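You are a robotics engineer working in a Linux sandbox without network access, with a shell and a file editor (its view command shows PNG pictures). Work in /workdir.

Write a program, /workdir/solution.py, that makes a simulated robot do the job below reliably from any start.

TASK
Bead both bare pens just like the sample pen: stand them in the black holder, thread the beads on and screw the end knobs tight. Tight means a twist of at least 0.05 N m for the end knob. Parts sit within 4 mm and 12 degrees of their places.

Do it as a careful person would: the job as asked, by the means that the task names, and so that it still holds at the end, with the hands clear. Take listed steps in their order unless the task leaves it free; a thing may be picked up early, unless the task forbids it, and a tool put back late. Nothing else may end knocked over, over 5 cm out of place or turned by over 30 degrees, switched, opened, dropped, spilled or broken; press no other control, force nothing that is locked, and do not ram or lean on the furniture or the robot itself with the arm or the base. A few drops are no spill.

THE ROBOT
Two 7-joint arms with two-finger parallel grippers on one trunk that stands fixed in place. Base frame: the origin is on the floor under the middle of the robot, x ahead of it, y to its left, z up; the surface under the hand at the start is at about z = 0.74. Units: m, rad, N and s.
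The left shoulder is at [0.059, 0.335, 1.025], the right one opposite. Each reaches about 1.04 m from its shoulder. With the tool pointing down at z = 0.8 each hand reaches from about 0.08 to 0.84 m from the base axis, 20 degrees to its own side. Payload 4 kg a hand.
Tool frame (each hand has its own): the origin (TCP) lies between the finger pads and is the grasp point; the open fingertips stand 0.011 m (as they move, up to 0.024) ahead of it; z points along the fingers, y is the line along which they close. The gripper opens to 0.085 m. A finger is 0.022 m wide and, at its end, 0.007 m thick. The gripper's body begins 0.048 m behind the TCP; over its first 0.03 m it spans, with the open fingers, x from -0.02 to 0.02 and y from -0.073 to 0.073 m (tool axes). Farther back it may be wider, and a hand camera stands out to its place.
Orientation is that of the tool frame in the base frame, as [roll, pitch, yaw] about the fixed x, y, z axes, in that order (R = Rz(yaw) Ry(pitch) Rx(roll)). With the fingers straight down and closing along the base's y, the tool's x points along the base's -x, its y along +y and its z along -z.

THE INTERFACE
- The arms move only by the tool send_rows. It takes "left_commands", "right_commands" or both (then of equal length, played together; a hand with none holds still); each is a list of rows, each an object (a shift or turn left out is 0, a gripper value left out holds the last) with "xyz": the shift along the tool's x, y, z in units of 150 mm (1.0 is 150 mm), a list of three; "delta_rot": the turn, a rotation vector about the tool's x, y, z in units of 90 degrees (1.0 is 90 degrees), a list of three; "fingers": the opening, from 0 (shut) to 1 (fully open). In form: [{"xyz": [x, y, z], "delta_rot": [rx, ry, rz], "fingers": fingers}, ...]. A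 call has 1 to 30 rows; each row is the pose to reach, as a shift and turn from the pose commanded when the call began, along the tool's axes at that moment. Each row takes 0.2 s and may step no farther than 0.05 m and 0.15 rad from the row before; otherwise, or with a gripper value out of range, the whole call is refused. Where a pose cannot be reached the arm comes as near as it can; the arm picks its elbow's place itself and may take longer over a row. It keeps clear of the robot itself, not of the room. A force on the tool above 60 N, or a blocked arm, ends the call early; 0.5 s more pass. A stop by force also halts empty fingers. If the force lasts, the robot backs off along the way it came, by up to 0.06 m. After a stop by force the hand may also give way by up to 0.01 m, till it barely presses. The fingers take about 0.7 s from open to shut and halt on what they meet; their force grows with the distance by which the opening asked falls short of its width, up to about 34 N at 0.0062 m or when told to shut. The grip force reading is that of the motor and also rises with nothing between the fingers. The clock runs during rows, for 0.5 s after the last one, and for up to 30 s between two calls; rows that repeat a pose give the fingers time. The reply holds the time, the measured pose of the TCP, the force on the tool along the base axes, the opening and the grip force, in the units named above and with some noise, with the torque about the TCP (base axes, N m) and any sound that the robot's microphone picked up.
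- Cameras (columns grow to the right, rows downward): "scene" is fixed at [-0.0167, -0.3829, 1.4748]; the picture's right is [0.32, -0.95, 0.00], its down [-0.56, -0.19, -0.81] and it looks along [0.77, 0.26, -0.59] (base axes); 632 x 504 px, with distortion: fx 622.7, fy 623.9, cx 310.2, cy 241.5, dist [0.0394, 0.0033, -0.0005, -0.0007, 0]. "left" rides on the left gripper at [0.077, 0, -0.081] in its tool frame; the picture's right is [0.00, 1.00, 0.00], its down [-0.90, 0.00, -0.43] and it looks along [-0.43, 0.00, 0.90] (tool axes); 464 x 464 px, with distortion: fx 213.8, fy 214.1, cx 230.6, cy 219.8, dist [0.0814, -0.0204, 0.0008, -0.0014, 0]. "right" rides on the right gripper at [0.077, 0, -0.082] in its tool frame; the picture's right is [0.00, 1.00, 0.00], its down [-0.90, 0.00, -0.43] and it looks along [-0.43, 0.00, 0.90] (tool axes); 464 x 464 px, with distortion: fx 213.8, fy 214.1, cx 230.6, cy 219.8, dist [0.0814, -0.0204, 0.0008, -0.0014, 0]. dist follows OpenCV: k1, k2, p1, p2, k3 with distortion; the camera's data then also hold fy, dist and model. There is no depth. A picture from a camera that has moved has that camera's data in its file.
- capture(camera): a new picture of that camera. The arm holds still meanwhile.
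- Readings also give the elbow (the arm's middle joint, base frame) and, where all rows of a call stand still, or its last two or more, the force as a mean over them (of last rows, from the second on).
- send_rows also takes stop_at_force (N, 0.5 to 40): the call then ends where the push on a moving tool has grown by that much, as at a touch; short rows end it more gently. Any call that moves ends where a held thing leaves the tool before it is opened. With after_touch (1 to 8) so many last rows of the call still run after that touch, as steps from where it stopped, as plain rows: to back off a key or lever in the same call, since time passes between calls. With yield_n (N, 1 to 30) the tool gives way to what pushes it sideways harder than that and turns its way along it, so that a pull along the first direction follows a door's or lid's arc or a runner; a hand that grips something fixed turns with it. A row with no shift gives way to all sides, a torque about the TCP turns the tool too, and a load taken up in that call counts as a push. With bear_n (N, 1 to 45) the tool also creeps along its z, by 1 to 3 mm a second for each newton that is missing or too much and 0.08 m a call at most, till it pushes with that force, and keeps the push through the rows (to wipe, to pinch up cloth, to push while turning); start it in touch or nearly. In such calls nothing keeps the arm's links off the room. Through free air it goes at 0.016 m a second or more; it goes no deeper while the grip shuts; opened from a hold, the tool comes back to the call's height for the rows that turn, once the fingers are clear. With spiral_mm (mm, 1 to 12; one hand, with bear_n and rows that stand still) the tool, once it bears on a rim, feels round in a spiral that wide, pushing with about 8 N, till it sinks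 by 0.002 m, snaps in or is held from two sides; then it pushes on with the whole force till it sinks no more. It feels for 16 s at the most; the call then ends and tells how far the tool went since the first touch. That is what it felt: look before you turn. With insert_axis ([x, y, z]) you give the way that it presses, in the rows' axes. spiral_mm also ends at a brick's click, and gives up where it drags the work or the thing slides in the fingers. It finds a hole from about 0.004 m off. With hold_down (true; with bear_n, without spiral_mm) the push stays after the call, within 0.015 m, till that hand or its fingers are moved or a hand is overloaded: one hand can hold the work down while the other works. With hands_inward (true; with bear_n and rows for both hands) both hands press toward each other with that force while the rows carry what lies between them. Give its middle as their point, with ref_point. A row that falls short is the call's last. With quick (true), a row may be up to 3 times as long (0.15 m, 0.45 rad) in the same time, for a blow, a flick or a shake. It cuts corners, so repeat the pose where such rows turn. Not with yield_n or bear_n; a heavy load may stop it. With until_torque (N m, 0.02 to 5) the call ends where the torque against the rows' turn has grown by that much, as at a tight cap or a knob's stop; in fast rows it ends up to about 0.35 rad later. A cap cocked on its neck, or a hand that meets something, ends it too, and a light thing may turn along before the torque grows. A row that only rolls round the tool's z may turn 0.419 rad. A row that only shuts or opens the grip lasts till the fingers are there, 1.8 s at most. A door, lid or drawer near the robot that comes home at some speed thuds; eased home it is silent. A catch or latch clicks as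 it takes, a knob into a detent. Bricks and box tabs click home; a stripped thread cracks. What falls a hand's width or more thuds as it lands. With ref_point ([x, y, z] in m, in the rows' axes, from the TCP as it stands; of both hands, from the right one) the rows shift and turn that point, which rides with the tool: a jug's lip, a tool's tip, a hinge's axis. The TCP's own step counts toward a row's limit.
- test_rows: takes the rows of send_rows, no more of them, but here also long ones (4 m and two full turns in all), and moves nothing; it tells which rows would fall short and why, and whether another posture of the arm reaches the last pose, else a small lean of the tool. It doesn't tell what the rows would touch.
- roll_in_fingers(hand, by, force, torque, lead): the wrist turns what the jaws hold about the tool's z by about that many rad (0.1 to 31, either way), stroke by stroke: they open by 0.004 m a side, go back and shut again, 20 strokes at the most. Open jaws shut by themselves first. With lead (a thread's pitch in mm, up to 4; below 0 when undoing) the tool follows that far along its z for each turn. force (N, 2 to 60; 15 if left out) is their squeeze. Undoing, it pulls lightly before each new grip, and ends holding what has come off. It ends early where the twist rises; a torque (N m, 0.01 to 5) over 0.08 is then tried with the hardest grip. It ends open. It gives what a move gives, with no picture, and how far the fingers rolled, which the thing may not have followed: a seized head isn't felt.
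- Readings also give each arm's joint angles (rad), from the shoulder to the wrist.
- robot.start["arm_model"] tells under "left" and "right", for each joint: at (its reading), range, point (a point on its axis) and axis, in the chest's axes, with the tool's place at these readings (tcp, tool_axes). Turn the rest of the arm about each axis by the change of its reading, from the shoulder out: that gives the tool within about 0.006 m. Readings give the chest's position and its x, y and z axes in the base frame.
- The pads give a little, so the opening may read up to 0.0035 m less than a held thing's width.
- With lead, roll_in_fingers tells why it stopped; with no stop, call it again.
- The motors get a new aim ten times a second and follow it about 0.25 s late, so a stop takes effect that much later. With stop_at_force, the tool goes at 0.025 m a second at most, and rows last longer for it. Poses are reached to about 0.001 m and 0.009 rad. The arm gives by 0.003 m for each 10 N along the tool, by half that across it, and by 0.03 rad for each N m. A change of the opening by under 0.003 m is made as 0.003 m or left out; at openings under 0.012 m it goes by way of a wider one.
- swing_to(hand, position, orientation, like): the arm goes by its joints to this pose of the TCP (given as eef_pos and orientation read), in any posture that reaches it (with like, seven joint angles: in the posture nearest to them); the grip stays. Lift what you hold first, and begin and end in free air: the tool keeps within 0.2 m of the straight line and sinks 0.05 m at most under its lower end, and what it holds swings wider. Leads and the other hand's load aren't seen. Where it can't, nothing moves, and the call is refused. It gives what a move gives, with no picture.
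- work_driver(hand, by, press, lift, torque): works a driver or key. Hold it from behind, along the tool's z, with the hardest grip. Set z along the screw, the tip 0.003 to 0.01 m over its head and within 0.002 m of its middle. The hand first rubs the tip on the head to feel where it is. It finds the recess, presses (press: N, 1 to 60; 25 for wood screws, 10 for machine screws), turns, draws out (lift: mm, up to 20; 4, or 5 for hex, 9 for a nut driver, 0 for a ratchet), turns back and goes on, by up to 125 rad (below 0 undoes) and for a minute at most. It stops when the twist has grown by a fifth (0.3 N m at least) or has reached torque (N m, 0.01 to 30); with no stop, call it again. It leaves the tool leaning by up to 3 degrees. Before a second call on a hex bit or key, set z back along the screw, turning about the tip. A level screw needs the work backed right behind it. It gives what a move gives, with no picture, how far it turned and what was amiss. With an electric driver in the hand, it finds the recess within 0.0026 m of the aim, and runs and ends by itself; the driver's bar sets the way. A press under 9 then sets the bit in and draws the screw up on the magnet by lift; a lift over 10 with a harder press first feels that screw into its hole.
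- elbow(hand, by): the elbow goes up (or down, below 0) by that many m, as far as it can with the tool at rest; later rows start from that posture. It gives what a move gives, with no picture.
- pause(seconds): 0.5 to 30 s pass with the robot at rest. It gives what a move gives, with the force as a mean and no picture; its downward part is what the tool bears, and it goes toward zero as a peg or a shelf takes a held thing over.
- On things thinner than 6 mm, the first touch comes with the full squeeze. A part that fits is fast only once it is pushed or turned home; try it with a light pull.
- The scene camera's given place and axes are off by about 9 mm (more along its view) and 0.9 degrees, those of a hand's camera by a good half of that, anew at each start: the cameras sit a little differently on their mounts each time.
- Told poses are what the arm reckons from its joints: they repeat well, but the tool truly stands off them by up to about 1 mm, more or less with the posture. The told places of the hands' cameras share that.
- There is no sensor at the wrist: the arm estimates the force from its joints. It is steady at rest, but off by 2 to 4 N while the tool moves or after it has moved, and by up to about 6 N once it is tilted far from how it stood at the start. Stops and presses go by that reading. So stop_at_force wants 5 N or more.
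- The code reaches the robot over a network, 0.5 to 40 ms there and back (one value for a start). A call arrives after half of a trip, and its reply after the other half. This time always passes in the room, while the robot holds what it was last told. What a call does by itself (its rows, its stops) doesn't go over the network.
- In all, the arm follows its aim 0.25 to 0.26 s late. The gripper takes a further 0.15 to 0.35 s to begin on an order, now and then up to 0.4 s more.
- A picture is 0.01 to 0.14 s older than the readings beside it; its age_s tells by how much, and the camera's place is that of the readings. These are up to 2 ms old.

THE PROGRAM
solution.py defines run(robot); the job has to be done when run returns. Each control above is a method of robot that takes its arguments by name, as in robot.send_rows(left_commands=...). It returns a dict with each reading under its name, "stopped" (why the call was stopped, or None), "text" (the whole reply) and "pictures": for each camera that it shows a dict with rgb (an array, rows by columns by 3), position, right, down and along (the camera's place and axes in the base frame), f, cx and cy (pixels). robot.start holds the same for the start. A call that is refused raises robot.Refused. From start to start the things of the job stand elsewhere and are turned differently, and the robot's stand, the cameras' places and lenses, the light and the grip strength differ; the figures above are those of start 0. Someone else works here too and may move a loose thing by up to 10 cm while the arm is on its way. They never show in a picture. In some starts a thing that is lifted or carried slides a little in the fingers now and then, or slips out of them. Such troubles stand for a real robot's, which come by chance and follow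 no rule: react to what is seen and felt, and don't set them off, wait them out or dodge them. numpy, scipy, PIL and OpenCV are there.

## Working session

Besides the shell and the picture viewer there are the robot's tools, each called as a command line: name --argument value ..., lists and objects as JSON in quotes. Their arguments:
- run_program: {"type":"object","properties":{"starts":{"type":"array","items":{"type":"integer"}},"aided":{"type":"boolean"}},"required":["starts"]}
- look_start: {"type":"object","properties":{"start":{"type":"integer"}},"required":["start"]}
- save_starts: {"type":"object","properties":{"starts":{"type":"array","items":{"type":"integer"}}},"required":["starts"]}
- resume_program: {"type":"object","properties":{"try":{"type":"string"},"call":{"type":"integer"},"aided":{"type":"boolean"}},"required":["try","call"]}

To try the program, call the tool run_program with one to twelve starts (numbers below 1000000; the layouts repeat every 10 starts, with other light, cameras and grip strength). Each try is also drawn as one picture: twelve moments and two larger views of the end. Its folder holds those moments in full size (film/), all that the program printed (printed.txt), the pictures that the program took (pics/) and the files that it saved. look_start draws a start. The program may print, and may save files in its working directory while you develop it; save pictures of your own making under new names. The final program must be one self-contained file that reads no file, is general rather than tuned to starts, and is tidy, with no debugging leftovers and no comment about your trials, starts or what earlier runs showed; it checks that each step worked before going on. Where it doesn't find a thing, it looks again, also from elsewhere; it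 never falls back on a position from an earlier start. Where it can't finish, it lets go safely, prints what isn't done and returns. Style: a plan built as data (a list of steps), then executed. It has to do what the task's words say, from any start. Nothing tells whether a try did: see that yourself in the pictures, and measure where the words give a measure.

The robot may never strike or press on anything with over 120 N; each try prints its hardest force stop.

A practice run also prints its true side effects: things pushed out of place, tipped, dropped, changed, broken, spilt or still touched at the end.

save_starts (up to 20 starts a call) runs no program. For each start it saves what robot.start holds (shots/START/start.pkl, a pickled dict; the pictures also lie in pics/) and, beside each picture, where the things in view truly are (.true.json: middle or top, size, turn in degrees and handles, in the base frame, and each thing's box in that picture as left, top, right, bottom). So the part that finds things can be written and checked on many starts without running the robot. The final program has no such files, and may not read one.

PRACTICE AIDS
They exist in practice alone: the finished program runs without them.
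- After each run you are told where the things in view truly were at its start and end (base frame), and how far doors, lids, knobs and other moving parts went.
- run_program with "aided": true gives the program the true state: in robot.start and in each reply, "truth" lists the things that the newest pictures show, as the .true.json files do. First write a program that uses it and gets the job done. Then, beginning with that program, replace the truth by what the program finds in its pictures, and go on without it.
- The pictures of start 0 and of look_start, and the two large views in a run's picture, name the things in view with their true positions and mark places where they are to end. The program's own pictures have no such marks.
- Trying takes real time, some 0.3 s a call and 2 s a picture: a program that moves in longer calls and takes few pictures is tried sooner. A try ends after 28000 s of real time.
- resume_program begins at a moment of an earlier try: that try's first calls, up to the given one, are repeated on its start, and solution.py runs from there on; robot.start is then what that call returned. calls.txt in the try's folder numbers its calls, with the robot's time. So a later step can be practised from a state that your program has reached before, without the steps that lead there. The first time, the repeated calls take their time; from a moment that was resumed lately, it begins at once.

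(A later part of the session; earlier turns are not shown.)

run_program --starts '[30,31,32,33,34,35,36,37,38,39]'

```text
start 30: the program ran to its end; ended at 1553 s after 887 calls; force stops 0; side effects: none; picture: runs/031_start30/film.png
truly, at the start (base frame, m): pen holder middle [0.83, -0.025, 0.77], turned 100.0 degrees; bare pen middle [0.621, -0.008, 0.772], turned -2.0 degrees; purple rhinestone bead middle [0.765, 0.101, 0.756], turned 57.0 degrees; silver spacer middle [0.741, 0.217, 0.761], turned 178.0 degrees; pearl bead middle [0.653, -0.175, 0.761], turned 165.0 degrees; gold spacer middle [0.625, 0.122, 0.761], turned 178.0 degrees; teal rhinestone bead middle [0.611, -0.325, 0.748], turned 110.0 degrees; bare pen middle [0.675, -0.009, 0.772], turned -2.0 degrees; purple rhinestone bead middle [0.616, 0.296, 0.748], turned -53.0 degrees; silver spacer middle [0.727, -0.239, 0.761], turned 178.0 degrees; pearl bead middle [0.722, 0.088, 0.756], turned 131.0 degrees; gold spacer middle [0.671, -0.237, 0.761], turned 178.0 degrees; teal rhinestone bead middle [0.698, 0.177, 0.761], turned 93.0 degrees; end knob middle [0.687, -0.14, 0.761], turned 134.0 degrees; end knob middle [0.546, 0.083, 0.748], turned -150.0 degrees; black rhinestone bead middle [0.617, -0.138, 0.765], turned 178.0 degrees
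truly, at the end (base frame, m): pen holder middle [0.829, -0.025, 0.77], turned 100.0 degrees; bare pen middle [0.837, -0.063, 0.829], turned -64.0 degrees; purple rhinestone bead middle [0.821, 0.015, 0.84], turned 27.0 degrees; silver spacer middle [0.839, -0.063, 0.852], turned 143.0 degrees; pearl bead middle [0.821, 0.015, 0.865], turned 108.0 degrees; gold spacer middle [0.84, -0.063, 0.877], turned 134.0 degrees; teal rhinestone bead middle [0.84, -0.063, 0.889], turned 81.0 degrees; bare pen middle [0.821, 0.015, 0.829], turned -37.0 degrees; purple rhinestone bead middle [0.838, -0.063, 0.84], turned -78.0 degrees; silver spacer middle [0.821, 0.015, 0.852], turned 109.0 degrees; pearl bead middle [0.839, -0.063, 0.865], turned 32.0 degrees; gold spacer middle [0.821, 0.015, 0.877], turned 120.0 degrees; teal rhinestone bead middle [0.821, 0.015, 0.889], turned 4.0 degrees; end knob middle [0.821, 0.015, 0.905], turned 69.0 degrees; end knob middle [0.84, -0.062, 0.905], turned 117.0 degrees; pink rhinestone bead middle [0.684, 0.219, 0.765], turned 178.0 degrees
The sample reads, from the collar up: purple bead, silver spacer, pearl bead, gold spacer, teal bead
thread part 1 onto pen 2: the left arm stopped: stopped in row 5 (left hand): the held thing left the tool; the commanded pose is now the measured one
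Both pens stand in the holder, beaded like the sample, with their end knobs tight.
real 2891

start 31: the program ran to its end; ended at 1447 s after 808 calls; force stops 0; side effects: none; picture: runs/031_start31/film.png
truly, at the start (base frame, m): pen holder middle [0.777, -0.057, 0.77], turned -72.0 degrees; bare pen middle [0.599, -0.083, 0.772], turned 0.0 degrees; purple rhinestone bead middle [0.604, 0.131, 0.761], turned -125.0 degrees; silver spacer middle [0.714, 0.145, 0.761], turned 180.0 degrees; pearl bead middle [0.544, -0.248, 0.748], turned -14.0 degrees; gold spacer middle [0.6, 0.047, 0.761], turned 180.0 degrees; teal rhinestone bead middle [0.62, -0.283, 0.761], turned -122.0 degrees; bare pen middle [0.654, -0.083, 0.772], turned 0.0 degrees; purple rhinestone bead middle [0.576, 0.17, 0.756], turned -117.0 degrees; silver spacer middle [0.712, -0.311, 0.761], turned 180.0 degrees; pearl bead middle [0.662, 0.082, 0.761], turned -87.0 degrees; gold spacer middle [0.655, -0.311, 0.761], turned 180.0 degrees; teal rhinestone bead middle [0.515, -0.015, 0.749], turned 96.0 degrees; end knob middle [0.826, -0.245, 0.756], turned 35.0 degrees; end knob middle [0.55, 0.084, 0.748], turned 172.0 degrees; black rhinestone bead middle [0.599, -0.213, 0.765], turned 180.0 degrees
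truly, at the end (base frame, m): pen holder middle [0.779, -0.059, 0.77], turned -72.0 degrees; bare pen middle [0.791, -0.097, 0.829], turned -44.0 degrees; purple rhinestone bead middle [0.768, -0.02, 0.84], turned 138.0 degrees; silver spacer middle [0.791, -0.097, 0.852], turned 149.0 degrees; pearl bead middle [0.768, -0.02, 0.865], turned -77.0 degrees; gold spacer middle [0.768, -0.021, 0.877], turned 86.0 degrees; teal rhinestone bead middle [0.769, -0.02, 0.889], turned 180.0 degrees; bare pen middle [0.768, -0.02, 0.829], turned -61.0 degrees; purple rhinestone bead middle [0.79, -0.097, 0.84], turned -142.0 degrees; silver spacer middle [0.768, -0.02, 0.852], turned 112.0 degrees; pearl bead middle [0.791, -0.097, 0.865], turned -163.0 degrees; gold spacer middle [0.791, -0.097, 0.877], turned 135.0 degrees; teal rhinestone bead middle [0.791, -0.097, 0.889], turned 90.0 degrees; end knob middle [0.769, -0.021, 0.905], turned -111.0 degrees; end knob middle [0.791, -0.097, 0.905], turned 8.0 degrees; pink rhinestone bead middle [0.658, 0.145, 0.765], turned 180.0 degrees
The sample reads, from the collar up: purple bead, silver spacer, pearl bead, gold spacer, teal bead
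Both pens stand in the holder, beaded like the sample, with their end knobs tight.
real 2787

start 32: the program ran to its end; ended at 2093 s after 1233 calls; force stops 0; side effects: none; picture: runs/031_start32/film.png
truly, at the start (base frame, m): pen holder middle [0.83, -0.041, 0.77], turned 2.0 degrees; bare pen middle [0.595, -0.025, 0.772], turned 0.0 degrees; purple rhinestone bead middle [0.691, 0.131, 0.761], turned -88.0 degrees; silver spacer middle [0.709, 0.203, 0.761], turned 180.0 degrees; pearl bead middle [0.61, -0.314, 0.748], turned 144.0 degrees; gold spacer middle [0.595, 0.105, 0.761], turned 180.0 degrees; teal rhinestone bead middle [0.633, -0.152, 0.761], turned -102.0 degrees; bare pen middle [0.65, -0.025, 0.772], turned 0.0 degrees; purple rhinestone bead middle [0.661, 0.32, 0.748], turned -6.0 degrees; silver spacer middle [0.709, -0.253, 0.761], turned 180.0 degrees; pearl bead middle [0.621, 0.101, 0.762], turned 107.0 degrees; gold spacer middle [0.652, -0.253, 0.761], turned 180.0 degrees; teal rhinestone bead middle [0.678, 0.056, 0.756], turned 23.0 degrees; end knob middle [0.771, -0.204, 0.756], turned 52.0 degrees; end knob middle [0.538, 0.211, 0.748], turned 2.0 degrees; pink rhinestone bead middle [0.652, 0.203, 0.765], turned 180.0 degrees
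truly, at the end (base frame, m): pen holder middle [0.792, -0.04, 0.77], turned 3.0 degrees; bare pen middle [0.75, -0.041, 0.829], turned -112.0 degrees; teal rhinestone bead middle [0.832, -0.04, 0.889], turned -174.0 degrees; bare pen middle [0.832, -0.039, 0.829], turned -3.0 degrees; purple rhinestone bead middle [0.75, -0.041, 0.84], turned -97.0 degrees; pearl bead middle [0.75, -0.04, 0.864], turned 116.0 degrees; end knob middle [0.832, -0.041, 0.905], turned 144.0 degrees; door lever middle [0.339, 0.622, 1.021], turned to -0.0 degrees (shut 0.0, open 40.0); bead peg plate middle [0.651, 0.154, 0.755], turned -90.0 degrees; bead peg plate middle [0.651, -0.203, 0.755], turned -90.0 degrees; black rhinestone bead middle [0.594, -0.154, 0.765], turned -180.0 degrees; sample pen middle [0.795, 0.145, 0.833], turned -90.0 degrees; blue rhinestone bead middle [0.708, -0.154, 0.765], turned -180.0 degrees; sample stand middle [0.789, 0.145, 0.769], turned -90.0 degrees
truly, parts that move: door lever turns from 0 (shut) to 40 (open) degrees: -0 at the start, -0 to -0 on the way, -0 at the end
The sample reads, from the collar up: purple bead, silver spacer, pearl bead, gold spacer, teal bead
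thread part 1 onto pen 1: the purple bead is no longer where it was
thread part 3 onto pen 1: the pearl bead is no longer where it was
thread part 5 onto pen 1: the right arm stopped: stopped in row 8 (right hand): the held thing left the tool; the commanded pose is now the measured one
thread part 5 onto pen 1: the teal bead does not go onto the rod
put the end knob on pen 2: the right arm stopped: stopped in row 3 (right hand): the held thing left the tool; the commanded pose is now the measured one
Both pens stand in the holder, beaded like the sample, with their end knobs tight.
real 3528

start 33: the program ran to its end; ended at 2467 s after 1655 calls; force stops 0; side effects: none; picture: runs/031_start33/film.png
truly, at the start (base frame, m): pen holder middle [0.754, 0.043, 0.77], turned 74.0 degrees; bare pen middle [0.586, 0.025, 0.772], turned -3.0 degrees; purple rhinestone bead middle [0.631, 0.203, 0.761], turned -169.0 degrees; silver spacer middle [0.711, 0.247, 0.761], turned 177.0 degrees; pearl bead middle [0.535, -0.223, 0.756], turned 64.0 degrees; gold spacer middle [0.592, 0.155, 0.761], turned 177.0 degrees; teal rhinestone bead middle [0.68, -0.293, 0.748], turned -161.0 degrees; bare pen middle [0.641, 0.022, 0.772], turned -3.0 degrees; purple rhinestone bead middle [0.544, 0.285, 0.748], turned 78.0 degrees; silver spacer middle [0.689, -0.209, 0.761], turned 177.0 degrees; pearl bead middle [0.661, 0.176, 0.762], turned -9.0 degrees; gold spacer middle [0.632, -0.206, 0.761], turned 177.0 degrees; teal rhinestone bead middle [0.709, 0.198, 0.765], turned 177.0 degrees; end knob middle [0.664, -0.084, 0.756], turned 13.0 degrees; end knob middle [0.507, 0.077, 0.748], turned -89.0 degrees; pink rhinestone bead middle [0.654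, 0.25, 0.765], turned 177.0 degrees
truly, at the end (base frame, m): pen holder middle [0.754, 0.042, 0.77], turned 73.0 degrees; bare pen middle [0.742, 0.003, 0.829], turned -32.0 degrees; purple rhinestone bead middle [0.767, 0.079, 0.84], turned -163.0 degrees; silver spacer middle [0.767, 0.078, 0.852], turned 171.0 degrees; pearl bead middle [0.768, 0.078, 0.865], turned 12.0 degrees; gold spacer middle [0.74, 0.001, 0.877], turned 166.0 degrees; teal rhinestone bead middle [0.739, 0.001, 0.889], turned -142.0 degrees; bare pen middle [0.767, 0.079, 0.829], turned -16.0 degrees; purple rhinestone bead middle [0.741, 0.002, 0.84], turned 80.0 degrees; silver spacer middle [0.741, 0.002, 0.852], turned -162.0 degrees; pearl bead middle [0.74, 0.001, 0.865], turned 72.0 degrees; gold spacer middle [0.767, 0.077, 0.877], turned -152.0 degrees; teal rhinestone bead middle [0.767, 0.076, 0.889], turned 167.0 degrees; end knob middle [0.664, -0.084, 0.756], turned 13.0 degrees; end knob middle [0.68, -0.085, 0.756], turned 12.0 degrees; pink rhinestone bead middle [0.654, 0.249, 0.765], turned 177.0 degrees
The sample reads, from the collar up: purple bead, silver spacer, pearl bead, gold spacer, teal bead
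thread part 2 onto pen 1: the left arm stopped: stopped in row 13 (left hand): the held thing left the tool; the commanded pose is now the measured one
thread part 3 onto pen 1: the pearl bead is no longer where it was
thread part 2 onto pen 2: no silver spacer is in view
thread part 2 onto pen 2: the silver spacer is no longer where it was
thread part 2 onto pen 2: no silver spacer is in view
thread part 2 onto pen 2: the silver spacer does not go onto the rod
thread part 2 onto pen 2: no silver spacer is in view
thread part 2 onto pen 2: no silver spacer is in view
put the end knob on pen 1: the right arm stopped: stopped in row 6 (right hand): the held thing left the tool; the commanded pose is now the measured one
put the end knob on pen 1: the end knob cannot be grasped where it lies
put the end knob on pen 1: the end knob cannot be grasped where it lies
put the end knob on pen 1: the end knob cannot be grasped where it lies
put the end knob on pen 1: the end knob cannot be grasped where it lies
put the end knob on pen 1: the end knob cannot be grasped where it lies
put the end knob on pen 1: the end knob cannot be grasped where it lies
put the end knob on pen 1: the end knob cannot be grasped where it lies
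Not done: put the end knob on pen 1; screw the end knob of pen 1 tight; put the end knob on pen 2; screw the end knob of pen 2 tight; look both pens over
real 2192

start 34: the program ran to its end; ended at 1531 s after 869 calls; force stops 0; side effects: none; picture: runs/031_start34/film.png
truly, at the start (base frame, m): pen holder middle [0.806, -0.05, 0.77], turned -107.0 degrees; bare pen middle [0.601, -0.041, 0.772], turned 0.0 degrees; purple rhinestone bead middle [0.663, 0.121, 0.762], turned 150.0 degrees; silver spacer middle [0.714, 0.188, 0.761], turned -180.0 degrees; pearl bead middle [0.658, -0.35, 0.748], turned 142.0 degrees; gold spacer middle [0.601, 0.089, 0.761], turned -180.0 degrees; teal rhinestone bead middle [0.546, -0.218, 0.748], turned -19.0 degrees; bare pen middle [0.656, -0.04, 0.772], turned 0.0 degrees; purple rhinestone bead middle [0.582, 0.264, 0.748], turned 159.0 degrees; silver spacer middle [0.716, -0.268, 0.761], turned -180.0 degrees; pearl bead middle [0.712, 0.045, 0.756], turned 63.0 degrees; gold spacer middle [0.659, -0.268, 0.761], turned -180.0 degrees; teal rhinestone bead middle [0.679, 0.135, 0.761], turned -75.0 degrees; end knob middle [0.774, -0.191, 0.756], turned 78.0 degrees; end knob middle [0.544, 0.19, 0.748], turned 137.0 degrees; pink rhinestone bead middle [0.657, 0.188, 0.765], turned -180.0 degrees
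truly, at the end (base frame, m): pen holder middle [0.804, -0.053, 0.77], turned -107.0 degrees; bare pen middle [0.791, -0.089, 0.829], turned -105.0 degrees; purple rhinestone bead middle [0.813, -0.013, 0.84], turned 52.0 degrees; silver spacer middle [0.813, -0.012, 0.852], turned 112.0 degrees; pearl bead middle [0.812, -0.013, 0.865], turned 77.0 degrees; gold spacer middle [0.789, -0.088, 0.877], turned 100.0 degrees; teal rhinestone bead middle [0.789, -0.087, 0.889], turned -103.0 degrees; bare pen middle [0.814, -0.013, 0.829], turned -51.0 degrees; purple rhinestone bead middle [0.79, -0.089, 0.84], turned 79.0 degrees; silver spacer middle [0.79, -0.089, 0.852], turned 120.0 degrees; pearl bead middle [0.789, -0.088, 0.865], turned -14.0 degrees; gold spacer middle [0.812, -0.012, 0.877], turned 156.0 degrees; teal rhinestone bead middle [0.812, -0.012, 0.889], turned -151.0 degrees; end knob middle [0.812, -0.012, 0.905], turned -12.0 degrees; end knob middle [0.789, -0.087, 0.905], turned -11.0 degrees; pink rhinestone bead middle [0.656, 0.187, 0.765], turned -180.0 degrees
truly, parts that move: door lever turns from 0 (shut) to 40 (open) degrees: -0 at the start, -0 to -0 on the way, -0 at the end
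The sample reads, from the collar up: purple bead, silver spacer, pearl bead, gold spacer, teal bead
thread part 5 onto pen 1: the teal bead is no longer where it was
Both pens stand in the holder, beaded like the sample, with their end knobs tight.
real 3012

start 35: the program ran to its end; ended at 1630 s after 916 calls; force stops 0; side effects: none; picture: runs/031_start35/film.png
truly, at the start (base frame, m): pen holder middle [0.813, -0.1, 0.77], turned 172.0 degrees; bare pen middle [0.589, -0.093, 0.772], turned -10.0 degrees; purple rhinestone bead middle [0.671, 0.05, 0.761], turned 52.0 degrees; silver spacer middle [0.74, 0.112, 0.761], turned 170.0 degrees; pearl bead middle [0.491, -0.287, 0.749], turned -105.0 degrees; gold spacer middle [0.611, 0.035, 0.761], turned 170.0 degrees; teal rhinestone bead middle [0.601, -0.3, 0.762], turned 127.0 degrees; bare pen middle [0.643, -0.102, 0.772], turned -10.0 degrees; purple rhinestone bead middle [0.626, 0.203, 0.748], turned -104.0 degrees; silver spacer middle [0.662, -0.337, 0.761], turned 170.0 degrees; pearl bead middle [0.622, 0.113, 0.762], turned 169.0 degrees; gold spacer middle [0.605, -0.327, 0.761], turned 170.0 degrees; teal rhinestone bead middle [0.716, 0.049, 0.761], turned -171.0 degrees; end knob middle [0.772, -0.214, 0.756], turned -99.0 degrees; end knob middle [0.55, 0.077, 0.748], turned 127.0 degrees; black rhinestone bead middle [0.566, -0.221, 0.765], turned 170.0 degrees
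truly, at the end (base frame, m): pen holder middle [0.774, -0.096, 0.77], turned 171.0 degrees; bare pen middle [0.733, -0.089, 0.829], turned -140.0 degrees; purple rhinestone bead middle [0.813, -0.101, 0.84], turned -9.0 degrees; silver spacer middle [0.733, -0.088, 0.852], turned 124.0 degrees; pearl bead middle [0.812, -0.1, 0.865], turned -20.0 degrees; gold spacer middle [0.812, -0.1, 0.877], turned 105.0 degrees; teal rhinestone bead middle [0.733, -0.087, 0.889], turned 30.0 degrees; bare pen middle [0.813, -0.101, 0.829], turned -4.0 degrees; purple rhinestone bead middle [0.734, -0.088, 0.84], turned 138.0 degrees; silver spacer middle [0.812, -0.101, 0.852], turned 162.0 degrees; pearl bead middle [0.733, -0.088, 0.865], turned 8.0 degrees; gold spacer middle [0.733, -0.087, 0.877], turned 5.0 degrees; teal rhinestone bead middle [0.812, -0.1, 0.889], turned 111.0 degrees; end knob middle [0.813, -0.099, 0.905], turned 145.0 degrees; end knob middle [0.732, -0.086, 0.905], turned -16.0 degrees; pink rhinestone bead middle [0.684, 0.122, 0.765], turned 170.0 degrees
The sample reads, from the collar up: purple bead, silver spacer, pearl bead, gold spacer, teal bead
thread part 3 onto pen 2: the pearl bead is no longer where it was
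thread part 3 onto pen 2: the right arm fell short of its goal
Both pens stand in the holder, beaded like the sample, with their end knobs tight.
real 2883

start 36: the program ran to its end; ended at 1389 s after 747 calls; force stops 0; side effects: none; picture: runs/031_start36/film.png
truly, at the start (base frame, m): pen holder middle [0.812, 0.113, 0.77], turned -170.0 degrees; bare pen middle [0.586, 0.066, 0.772], turned -2.0 degrees; purple rhinestone bead middle [0.688, 0.153, 0.756], turned -176.0 degrees; silver spacer middle [0.707, 0.29, 0.761], turned 178.0 degrees; pearl bead middle [0.621, -0.038, 0.756], turned 152.0 degrees; gold spacer middle [0.59, 0.196, 0.761], turned 178.0 degrees; teal rhinestone bead middle [0.676, -0.232, 0.748], turned -44.0 degrees; bare pen middle [0.641, 0.064, 0.772], turned -2.0 degrees; purple rhinestone bead middle [0.608, 0.358, 0.748], turned 121.0 degrees; silver spacer middle [0.692, -0.166, 0.761], turned 178.0 degrees; pearl bead middle [0.647, 0.194, 0.765], turned 178.0 degrees; gold spacer middle [0.635, -0.164, 0.761], turned 178.0 degrees; teal rhinestone bead middle [0.685, 0.236, 0.761], turned -75.0 degrees; end knob middle [0.785, -0.037, 0.756], turned -3.0 degrees; end knob middle [0.535, 0.132, 0.748], turned 22.0 degrees; black rhinestone bead middle [0.581, -0.064, 0.765], turned 178.0 degrees
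truly, at the end (base frame, m): pen holder middle [0.775, 0.114, 0.77], turned -172.0 degrees; bare pen middle [0.737, 0.109, 0.829], turned -136.0 degrees; purple rhinestone bead middle [0.815, 0.118, 0.84], turned 114.0 degrees; silver spacer middle [0.815, 0.117, 0.852], turned 64.0 degrees; pearl bead middle [0.814, 0.117, 0.865], turned 128.0 degrees; gold spacer middle [0.814, 0.117, 0.877], turned 60.0 degrees; teal rhinestone bead middle [0.74, 0.109, 0.889], turned -142.0 degrees; bare pen middle [0.814, 0.118, 0.829], turned -55.0 degrees; purple rhinestone bead middle [0.738, 0.109, 0.84], turned -19.0 degrees; silver spacer middle [0.738, 0.109, 0.852], turned 87.0 degrees; pearl bead middle [0.739, 0.109, 0.865], turned 49.0 degrees; gold spacer middle [0.739, 0.109, 0.877], turned 87.0 degrees; teal rhinestone bead middle [0.814, 0.117, 0.889], turned 129.0 degrees; end knob middle [0.74, 0.11, 0.905], turned -152.0 degrees; end knob middle [0.814, 0.116, 0.905], turned -173.0 degrees; pink rhinestone bead middle [0.649, 0.292, 0.765], turned 178.0 degrees
truly, parts that move: door lever turns from 0 (shut) to 40 (open) degrees: -0 at the start, -0 to -0 on the way, -0 at the end
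The sample reads, from the collar up: purple bead, silver spacer, pearl bead, gold spacer, teal bead
Both pens stand in the holder, beaded like the sample, with their end knobs tight.
real 2688

start 37: the program ran to its end; ended at 1777 s after 988 calls; force stops 0; side effects: none; picture: runs/031_start37/film.png
truly, at the start (base frame, m): pen holder middle [0.802, -0.049, 0.77], turned -179.0 degrees; bare pen middle [0.611, -0.082, 0.772], turned 2.0 degrees; purple rhinestone bead middle [0.726, -0.016, 0.757], turned -176.0 degrees; silver spacer middle [0.716, 0.151, 0.761], turned -178.0 degrees; pearl bead middle [0.577, -0.19, 0.756], turned 178.0 degrees; gold spacer middle [0.606, 0.048, 0.761], turned -178.0 degrees; teal rhinestone bead middle [0.539, -0.265, 0.748], turned 82.0 degrees; bare pen middle [0.666, -0.079, 0.772], turned 2.0 degrees; purple rhinestone bead middle [0.597, 0.271, 0.748], turned 4.0 degrees; silver spacer middle [0.735, -0.305, 0.761], turned -178.0 degrees; pearl bead middle [0.648, 0.015, 0.757], turned 0.0 degrees; gold spacer middle [0.678, -0.307, 0.761], turned -178.0 degrees; teal rhinestone bead middle [0.672, 0.079, 0.761], turned 31.0 degrees; end knob middle [0.693, -0.207, 0.761], turned 52.0 degrees; end knob middle [0.543, 0.029, 0.748], turned 157.0 degrees; black rhinestone bead middle [0.617, -0.212, 0.765], turned -178.0 degrees
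truly, at the end (base frame, m): pen holder middle [0.798, -0.049, 0.77], turned 178.0 degrees; bare pen middle [0.756, -0.046, 0.829], turned -56.0 degrees; purple rhinestone bead middle [0.837, -0.049, 0.84], turned -61.0 degrees; silver spacer middle [0.756, -0.046, 0.852], turned 76.0 degrees; pearl bead middle [0.837, -0.049, 0.864], turned -45.0 degrees; gold spacer middle [0.755, -0.045, 0.877], turned 108.0 degrees; teal rhinestone bead middle [0.755, -0.045, 0.889], turned -8.0 degrees; bare pen middle [0.837, -0.049, 0.829], turned -8.0 degrees; purple rhinestone bead middle [0.756, -0.046, 0.84], turned -98.0 degrees; silver spacer middle [0.837, -0.049, 0.852], turned 113.0 degrees; pearl bead middle [0.755, -0.045, 0.865], turned 75.0 degrees; gold spacer middle [0.836, -0.048, 0.877], turned 130.0 degrees; teal rhinestone bead middle [0.836, -0.048, 0.889], turned -48.0 degrees; end knob middle [0.754, -0.044, 0.905], turned -68.0 degrees; end knob middle [0.836, -0.047, 0.905], turned 21.0 degrees; pink rhinestone bead middle [0.659, 0.148, 0.765], turned -178.0 degrees
The sample reads, from the collar up: purple bead, silver spacer, pearl bead, gold spacer, teal bead
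thread part 3 onto pen 2: the check shows that it has not worked
Both pens stand in the holder, beaded like the sample, with their end knobs tight.
real 2997

start 38: the program ran to its end; ended at 1517 s after 882 calls; force stops 0; side effects: none; picture: runs/031_start38/film.png
truly, at the start (base frame, m): pen holder middle [0.794, -0.075, 0.77], turned 102.0 degrees; bare pen middle [0.595, -0.075, 0.772], turned 0.0 degrees; purple rhinestone bead middle [0.707, -0.032, 0.756], turned 135.0 degrees; silver spacer middle [0.709, 0.153, 0.761], turned 180.0 degrees; pearl bead middle [0.615, -0.357, 0.748], turned -177.0 degrees; gold spacer middle [0.595, 0.055, 0.761], turned 180.0 degrees; teal rhinestone bead middle [0.573, -0.346, 0.748], turned 131.0 degrees; bare pen middle [0.65, -0.075, 0.772], turned 0.0 degrees; purple rhinestone bead middle [0.604, 0.205, 0.748], turned -93.0 degrees; silver spacer middle [0.709, -0.303, 0.761], turned 180.0 degrees; pearl bead middle [0.631, 0.048, 0.761], turned -92.0 degrees; gold spacer middle [0.652, -0.303, 0.761], turned 180.0 degrees; teal rhinestone bead middle [0.687, 0.066, 0.761], turned -94.0 degrees; end knob middle [0.703, -0.265, 0.761], turned -118.0 degrees; end knob middle [0.569, 0.111, 0.756], turned 159.0 degrees; pink rhinestone bead middle [0.652, 0.153, 0.765], turned 180.0 degrees
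truly, at the end (base frame, m): pen holder middle [0.792, -0.075, 0.77], turned 102.0 degrees; bare pen middle [0.798, -0.115, 0.829], turned -39.0 degrees; purple rhinestone bead middle [0.782, -0.034, 0.84], turned 99.0 degrees; silver spacer middle [0.782, -0.035, 0.852], turned 123.0 degrees; pearl bead middle [0.782, -0.035, 0.865], turned 92.0 degrees; gold spacer middle [0.797, -0.116, 0.877], turned 109.0 degrees; teal rhinestone bead middle [0.797, -0.116, 0.889], turned -172.0 degrees; bare pen middle [0.783, -0.035, 0.829], turned -11.0 degrees; purple rhinestone bead middle [0.798, -0.115, 0.84], turned 90.0 degrees; silver spacer middle [0.797, -0.115, 0.852], turned 144.0 degrees; pearl bead middle [0.797, -0.115, 0.865], turned -154.0 degrees; gold spacer middle [0.782, -0.033, 0.877], turned 144.0 degrees; teal rhinestone bead middle [0.782, -0.033, 0.889], turned -147.0 degrees; end knob middle [0.796, -0.117, 0.905], turned -166.0 degrees; end knob middle [0.781, -0.033, 0.905], turned 20.0 degrees; pink rhinestone bead middle [0.651, 0.153, 0.765], turned 180.0 degrees
The sample reads, from the collar up: purple bead, silver spacer, pearl bead, gold spacer, teal bead
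thread part 5 onto pen 2: the teal bead is no longer where it was
Both pens stand in the holder, beaded like the sample, with their end knobs tight.
real 2910

start 39: the program ran to its end; ended at 1390 s after 812 calls; force stops 0; side effects: none; picture: runs/031_start39/film.png
truly, at the start (base frame, m): pen holder middle [0.812, 0.082, 0.77], turned 42.0 degrees; bare pen middle [0.595, 0.075, 0.772], turned 0.0 degrees; purple rhinestone bead middle [0.699, 0.19, 0.761], turned 102.0 degrees; silver spacer middle [0.709, 0.303, 0.761], turned 180.0 degrees; pearl bead middle [0.535, -0.047, 0.748], turned -91.0 degrees; gold spacer middle [0.595, 0.205, 0.761], turned 180.0 degrees; teal rhinestone bead middle [0.66, -0.239, 0.748], turned -151.0 degrees; bare pen middle [0.65, 0.075, 0.772], turned 0.0 degrees; purple rhinestone bead middle [0.554, 0.368, 0.748], turned -80.0 degrees; silver spacer middle [0.709, -0.153, 0.761], turned 180.0 degrees; pearl bead middle [0.652, 0.205, 0.765], turned 180.0 degrees; gold spacer middle [0.652, -0.153, 0.761], turned 180.0 degrees; teal rhinestone bead middle [0.709, 0.254, 0.765], turned 180.0 degrees; end knob middle [0.814, -0.049, 0.756], turned 23.0 degrees; end knob middle [0.537, 0.297, 0.748], turned 127.0 degrees; black rhinestone bead middle [0.595, -0.055, 0.765], turned 180.0 degrees
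truly, at the end (base frame, m): pen holder middle [0.786, 0.084, 0.77], turned 38.0 degrees; bare pen middle [0.754, 0.057, 0.829], turned -122.0 degrees; purple rhinestone bead middle [0.819, 0.107, 0.84], turned 103.0 degrees; silver spacer middle [0.82, 0.107, 0.852], turned 97.0 degrees; pearl bead middle [0.82, 0.107, 0.865], turned -144.0 degrees; gold spacer middle [0.82, 0.107, 0.877], turned 100.0 degrees; teal rhinestone bead middle [0.82, 0.107, 0.889], turned 155.0 degrees; bare pen middle [0.819, 0.108, 0.829], turned -88.0 degrees; purple rhinestone bead middle [0.753, 0.057, 0.84], turned 157.0 degrees; silver spacer middle [0.753, 0.056, 0.852], turned 100.0 degrees; pearl bead middle [0.753, 0.056, 0.864], turned 56.0 degrees; gold spacer middle [0.752, 0.056, 0.877], turned 92.0 degrees; teal rhinestone bead middle [0.752, 0.056, 0.889], turned 53.0 degrees; end knob middle [0.82, 0.107, 0.905], turned -98.0 degrees; end knob middle [0.752, 0.055, 0.905], turned 84.0 degrees; pink rhinestone bead middle [0.652, 0.303, 0.765], turned 180.0 degrees
The sample reads, from the collar up: purple bead, silver spacer, pearl bead, gold spacer, teal bead
Both pens stand in the holder, beaded like the sample, with their end knobs tight.
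real 2869
```

```bash
cd /workdir && grep -n "TROUBLE\|stock\|HEARD\|STEP put" runs/031_start33/notes.txt | cut -c1-420 | head -50
```

```text
3:  55.5 #20 stock [('purple', 0.63, 0.544, 0.284, 0.748), ('purple', 0.42, 0.632, 0.202, 0.761), ('teal b', 0.57, 0.68, -0.294, 0.748), ('teal b', 0.46, 0.708, 0.197, 0.765), ('gold s', 0.62, 0.593, 0.154, 0.761), ('gold s', 0.62, 0.632, -0.207, 0.761), ('silver', 0.59, 0.712, 0.246, 0.761), ('silver', 0.55, 0.69, -0.21, 0.761), ('pearl ', 0.44, 0.661, 0.175, 0.761), ('pearl ', 0.15, 0.535, -0.225, 0.756), ('end kn'
34: 235.5 #52 HEARD ['heard: thud']
36: 235.5 #52 TROUBLE the left arm stopped: stopped in row 13 (left hand): the held thing left the tool; the commanded pose is now the measured one carry_out/call/thread/bring_over_rod/look_past_load/go/travel/send
38: 277.2 #66 stock [('purple', 0.39, 0.631, 0.202, 0.761), ('teal b', 0.52, 0.68, -0.295, 0.748), ('teal b', 0.47, 0.709, 0.197, 0.765), ('gold s', 0.57, 0.593, 0.153, 0.761), ('gold s', 0.56, 0.632, -0.207, 0.761), ('silver', 0.53, 0.689, -0.21, 0.761), ('pearl ', 0.37, 0.661, 0.175, 0.761), ('pearl ', 0.13, 0.507, 0.076, 0.748), ('end kn', 0.35, 0.72, 0.074, 0.756), ('end kn', 0.14, 0.664, -0.084, 0.756), ('other 
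57: 406.4 #83 TROUBLE the pearl bead is no longer where it was carry_out/call/thread/fetch/hover_over/give_up
59: 444.5 #97 stock [('purple', 0.38, 0.631, 0.201, 0.761), ('teal b', 0.52, 0.68, -0.294, 0.748), ('teal b', 0.48, 0.709, 0.197, 0.765), ('gold s', 0.56, 0.593, 0.154, 0.761), ('gold s', 0.5, 0.632, -0.207, 0.761), ('pearl ', 0.34, 0.687, 0.154, 0.761), ('pearl ', 0.15, 0.507, 0.076, 0.748), ('end kn', 0.36, 0.72, 0.074, 0.756), ('end kn', 0.23, 0.535, -0.226, 0.756), ('other ', 0.35, 0.656, 0.249, 0.765), ('other '
104: 696.5 #154 stock [('teal b', 0.46, 0.709, 0.197, 0.765), ('gold s', 0.5, 0.632, -0.207, 0.761), ('pearl ', 0.13, 0.507, 0.076, 0.748), ('end kn', 0.34, 0.72, 0.074, 0.756), ('end kn', 0.16, 0.535, -0.227, 0.756), ('other ', 0.43, 0.656, 0.249, 0.765), ('other ', 0.34, 0.694, -0.113, 0.765), ('other ', 0.0, 0.58, -0.106, 0.765)] 0 [[0.743, 0.002, 0.792], [0.767, 0.078, 0.792]]
106: 777.2 #186 stock [('teal b', 0.49, 0.709, 0.197, 0.765), ('gold s', 0.5, 0.633, -0.207, 0.761), ('pearl ', 0.14, 0.507, 0.076, 0.748), ('end kn', 0.36, 0.72, 0.074, 0.756), ('end kn', 0.2, 0.535, -0.226, 0.756), ('other ', 0.44, 0.655, 0.249, 0.765), ('other ', 0.35, 0.694, -0.114, 0.765), ('other ', 0.0, 0.58, -0.106, 0.765)] 0 [[0.743, 0.002, 0.792], [0.767, 0.078, 0.792]]
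107: 777.2 #186 TROUBLE no silver spacer is in view carry_out/call/thread/fetch/find
109: 819.7 #200 stock [('teal b', 0.47, 0.709, 0.197, 0.765), ('gold s', 0.59, 0.632, -0.207, 0.761), ('pearl ', 0.17, 0.507, 0.076, 0.748), ('end kn', 0.33, 0.72, 0.074, 0.756), ('end kn', 0.2, 0.536, -0.226, 0.756), ('other ', 0.36, 0.655, 0.249, 0.765), ('other ', 0.33, 0.694, -0.113, 0.765), ('other ', 0.0, 0.58, -0.106, 0.765)] 0 [[0.743, 0.002, 0.792], [0.767, 0.078, 0.792]]
111: 858.6 #214 stock [('teal b', 0.49, 0.709, 0.197, 0.765), ('gold s', 0.5, 0.632, -0.207, 0.761), ('silver', 0.19, 0.508, 0.077, 0.744), ('pearl ', 0.12, 0.535, -0.225, 0.756), ('end kn', 0.35, 0.72, 0.074, 0.756), ('end kn', 0.16, 0.665, -0.085, 0.756), ('other ', 0.4, 0.656, 0.249, 0.765), ('other ', 0.33, 0.694, -0.113, 0.765), ('other ', 0.0, 0.58, -0.106, 0.765)] 0 [[0.743, 0.002, 0.792], [0.767, 0.078, 0.792
114: 867.8 #215 TROUBLE the silver spacer is no longer where it was carry_out/call/thread/fetch/hover_over/give_up
116: 907.2 #229 stock [('teal b', 0.47, 0.709, 0.197, 0.765), ('gold s', 0.5, 0.633, -0.208, 0.761), ('pearl ', 0.11, 0.507, 0.076, 0.748), ('end kn', 0.36, 0.72, 0.074, 0.756), ('end kn', 0.25, 0.535, -0.226, 0.756), ('other ', 0.35, 0.655, 0.249, 0.765), ('other ', 0.33, 0.694, -0.113, 0.765), ('other ', 0.0, 0.58, -0.106, 0.765)] 0 [[0.743, 0.002, 0.792], [0.767, 0.078, 0.792]]
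118: 946.7 #243 stock [('teal b', 0.47, 0.709, 0.197, 0.765), ('gold s', 0.52, 0.633, -0.207, 0.761), ('pearl ', 0.14, 0.507, 0.076, 0.748), ('end kn', 0.33, 0.72, 0.074, 0.756), ('end kn', 0.16, 0.535, -0.226, 0.756), ('other ', 0.34, 0.694, -0.113, 0.765), ('other ', 0.34, 0.656, 0.25, 0.765), ('other ', 0.0, 0.58, -0.106, 0.765)] 0 [[0.743, 0.002, 0.792], [0.767, 0.078, 0.792]]
120:1035.0 #275 stock [('teal b', 0.49, 0.709, 0.197, 0.765), ('gold s', 0.48, 0.632, -0.207, 0.761), ('pearl ', 0.19, 0.507, 0.076, 0.748), ('end kn', 0.34, 0.72, 0.074, 0.756), ('end kn', 0.15, 0.664, -0.084, 0.756), ('other ', 0.37, 0.655, 0.249, 0.765), ('other ', 0.36, 0.694, -0.113, 0.765), ('other ', 0.31, 0.535, -0.225, 0.76), ('other ', 0.0, 0.58, -0.106, 0.765)] 0 [[0.743, 0.002, 0.792], [0.767, 0.078, 0.79
121:1035.0 #275 TROUBLE no silver spacer is in view carry_out/call/thread/fetch/find
123:1079.4 #289 stock [('teal b', 0.49, 0.709, 0.197, 0.765), ('gold s', 0.49, 0.632, -0.207, 0.761), ('silver', 0.17, 0.508, 0.077, 0.744), ('pearl ', 0.12, 0.535, -0.225, 0.756), ('end kn', 0.33, 0.72, 0.074, 0.756), ('end kn', 0.16, 0.665, -0.085, 0.756), ('other ', 0.35, 0.694, -0.113, 0.765), ('other ', 0.35, 0.655, 0.249, 0.765), ('other ', 0.0, 0.58, -0.106, 0.765)] 0 [[0.743, 0.002, 0.792], [0.767, 0.078, 0.7
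150:1255.2 #323 TROUBLE the silver spacer does not go onto the rod carry_out/call/thread
152:1303.3 #337 stock [('teal b', 0.47, 0.709, 0.197, 0.765), ('gold s', 0.49, 0.632, -0.207, 0.761), ('pearl ', 0.13, 0.535, -0.225, 0.756), ('end kn', 0.33, 0.72, 0.074, 0.756), ('end kn', 0.29, 0.61, -0.183, 0.761), ('other ', 0.38, 0.656, 0.249, 0.765), ('other ', 0.33, 0.694, -0.113, 0.765), ('other ', 0.0, 0.58, -0.106, 0.765)] 0 [[0.743, 0.002, 0.792], [0.767, 0.078, 0.792]]
154:1342.1 #351 stock [('teal b', 0.43, 0.709, 0.197, 0.765), ('gold s', 0.48, 0.632, -0.207, 0.761), ('pearl ', 0.13, 0.535, -0.225, 0.756), ('end kn', 0.3, 0.72, 0.074, 0.756), ('end kn', 0.3, 0.61, -0.183, 0.761), ('other ', 0.42, 0.656, 0.25, 0.765), ('other ', 0.35, 0.694, -0.113, 0.765), ('other ', 0.0, 0.58, -0.106, 0.765)] 0 [[0.743, 0.002, 0.792], [0.767, 0.078, 0.792]]
156:1427.3 #383 stock [('teal b', 0.51, 0.709, 0.197, 0.765), ('gold s', 0.52, 0.632, -0.207, 0.761), ('pearl ', 0.11, 0.535, -0.225, 0.756), ('end kn', 0.34, 0.72, 0.074, 0.756), ('end kn', 0.29, 0.61, -0.183, 0.761), ('other ', 0.38, 0.656, 0.249, 0.765), ('other ', 0.34, 0.694, -0.113, 0.765), ('other ', 0.0, 0.58, -0.106, 0.765)] 0 [[0.743, 0.002, 0.792], [0.767, 0.078, 0.792]]
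157:1427.3 #383 TROUBLE no silver spacer is in view carry_out/call/thread/fetch/find
159:1472.2 #397 stock [('teal b', 0.48, 0.709, 0.197, 0.765), ('gold s', 0.5, 0.633, -0.207, 0.761), ('pearl ', 0.12, 0.535, -0.225, 0.756), ('end kn', 0.35, 0.72, 0.074, 0.756), ('end kn', 0.28, 0.61, -0.183, 0.761), ('other ', 0.4, 0.656, 0.249, 0.765), ('other ', 0.35, 0.694, -0.113, 0.765), ('other ', 0.0, 0.58, -0.106, 0.765)] 0 [[0.743, 0.002, 0.792], [0.767, 0.078, 0.792]]
161:1511.3 #411 stock [('teal b', 0.47, 0.709, 0.197, 0.765), ('gold s', 0.49, 0.632, -0.207, 0.761), ('pearl ', 0.13, 0.535, -0.225, 0.756), ('end kn', 0.34, 0.72, 0.074, 0.756), ('end kn', 0.29, 0.61, -0.183, 0.761), ('other ', 0.4, 0.656, 0.249, 0.765), ('other ', 0.36, 0.694, -0.113, 0.765), ('other ', 0.0, 0.58, -0.106, 0.765)] 0 [[0.743, 0.002, 0.792], [0.767, 0.078, 0.792]]
163:1601.7 #443 stock [('teal b', 0.48, 0.709, 0.197, 0.765), ('gold s', 0.56, 0.632, -0.207, 0.761), ('pearl ', 0.11, 0.535, -0.225, 0.756), ('end kn', 0.34, 0.72, 0.074, 0.756), ('end kn', 0.31, 0.61, -0.183, 0.761), ('other ', 0.38, 0.656, 0.249, 0.765), ('other ', 0.33, 0.694, -0.113, 0.765), ('other ', 0.0, 0.58, -0.106, 0.765)] 0 [[0.743, 0.002, 0.792], [0.767, 0.078, 0.792]]
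164:1601.7 #443 TROUBLE no silver spacer is in view carry_out/call/thread/fetch/find
166:1646.6 #457 stock [('teal b', 0.49, 0.709, 0.197, 0.765), ('gold s', 0.57, 0.632, -0.207, 0.761), ('pearl ', 0.14, 0.535, -0.225, 0.756), ('end kn', 0.33, 0.72, 0.074, 0.756), ('end kn', 0.31, 0.61, -0.183, 0.761), ('other ', 0.41, 0.656, 0.249, 0.765), ('other ', 0.34, 0.694, -0.113, 0.765), ('other ', 0.0, 0.58, -0.106, 0.765)] 0 [[0.743, 0.002, 0.792], [0.767, 0.078, 0.792]]
168:1685.5 #471 stock [('teal b', 0.49, 0.709, 0.197, 0.765), ('gold s', 0.5, 0.632, -0.207, 0.761), ('silver', 0.2, 0.72, 0.075, 0.752), ('pearl ', 0.11, 0.535, -0.225, 0.756), ('end kn', 0.3, 0.61, -0.183, 0.761), ('end kn', 0.13, 0.664, -0.085, 0.756), ('other ', 0.35, 0.694, -0.113, 0.765), ('other ', 0.29, 0.656, 0.251, 0.761), ('other ', 0.0, 0.58, -0.106, 0.765)] 0 [[0.743, 0.002, 0.792], [0.767, 0.078, 0.792]
207:1877.4 #512 STEP put the end knob on pen 1
213:1929.2 #520 TROUBLE the right arm stopped: stopped in row 6 (right hand): the held thing left the tool; the commanded pose is now the measured one carry_out/call/put_on_knob/bring_over_rod/look_past_load/go/travel/send
215:1968.0 #534 stock [('end kn', 0.17, 0.664, -0.086, 0.756), ('end kn', 0.08, 0.681, -0.082, 0.756), ('other ', 0.36, 0.656, 0.249, 0.765), ('other ', 0.32, 0.694, -0.113, 0.765), ('other ', 0.0, 0.58, -0.108, 0.765)] 0 [[0.743, 0.002, 0.792], [0.767, 0.078, 0.792]]
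218:1997.8 #539 TROUBLE the end knob cannot be grasped where it lies carry_out/call/put_on_knob/fetch/rehandle
220:2044.4 #553 stock [('end kn', 0.18, 0.663, -0.085, 0.756), ('end kn', 0.05, 0.682, -0.083, 0.756), ('other ', 0.42, 0.656, 0.249, 0.765), ('other ', 0.37, 0.694, -0.114, 0.765), ('other ', 0.0, 0.58, -0.108, 0.765)] 0 [[0.743, 0.002, 0.792], [0.767, 0.078, 0.792]]
223:2073.0 #558 TROUBLE the end knob cannot be grasped where it lies carry_out/call/put_on_knob/fetch/rehandle
225:2119.5 #572 stock [('end kn', 0.2, 0.664, -0.086, 0.756), ('end kn', 0.09, 0.681, -0.082, 0.756), ('other ', 0.34, 0.694, -0.114, 0.765), ('other ', 0.34, 0.656, 0.249, 0.765), ('other ', 0.0, 0.58, -0.108, 0.765)] 0 [[0.743, 0.002, 0.792], [0.767, 0.078, 0.792]]
228:2147.9 #577 TROUBLE the end knob cannot be grasped where it lies carry_out/call/put_on_knob/fetch/rehandle
230:2195.6 #591 stock [('end kn', 0.13, 0.663, -0.085, 0.756), ('end kn', 0.11, 0.681, -0.082, 0.756), ('other ', 0.36, 0.694, -0.114, 0.765), ('other ', 0.35, 0.656, 0.249, 0.765), ('other ', 0.0, 0.58, -0.108, 0.765)] 0 [[0.743, 0.002, 0.792], [0.767, 0.078, 0.792]]
233:2224.1 #596 TROUBLE the end knob cannot be grasped where it lies carry_out/call/put_on_knob/fetch/rehandle
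235:2271.7 #610 stock [('end kn', 0.17, 0.664, -0.085, 0.756), ('end kn', 0.09, 0.682, -0.082, 0.756), ('other ', 0.36, 0.656, 0.251, 0.761), ('other ', 0.35, 0.694, -0.113, 0.765), ('other ', 0.0, 0.58, -0.108, 0.765)] 0 [[0.743, 0.002, 0.792], [0.767, 0.078, 0.792]]
238:2300.0 #615 TROUBLE the end knob cannot be grasped where it lies carry_out/call/put_on_knob/fetch/rehandle
240:2347.9 #629 stock [('end kn', 0.17, 0.664, -0.086, 0.756), ('end kn', 0.09, 0.679, -0.085, 0.761), ('other ', 0.42, 0.656, 0.249, 0.765), ('other ', 0.35, 0.694, -0.114, 0.765), ('other ', 0.0, 0.58, -0.108, 0.765)] 0 [[0.743, 0.002, 0.792], [0.767, 0.078, 0.792]]
243:2377.3 #634 TROUBLE the end knob cannot be grasped where it lies carry_out/call/put_on_knob/fetch/rehandle
245:2425.2 #648 stock [('end kn', 0.19, 0.664, -0.085, 0.756), ('end kn', 0.08, 0.68, -0.085, 0.756), ('other ', 0.42, 0.655, 0.249, 0.765), ('other ', 0.35, 0.694, -0.113, 0.765), ('other ', 0.0, 0.58, -0.108, 0.765)] 0 [[0.743, 0.002, 0.792], [0.767, 0.078, 0.792]]
248:2453.7 #653 TROUBLE the end knob cannot be grasped where it lies carry_out/call/put_on_knob/fetch/rehandle
```

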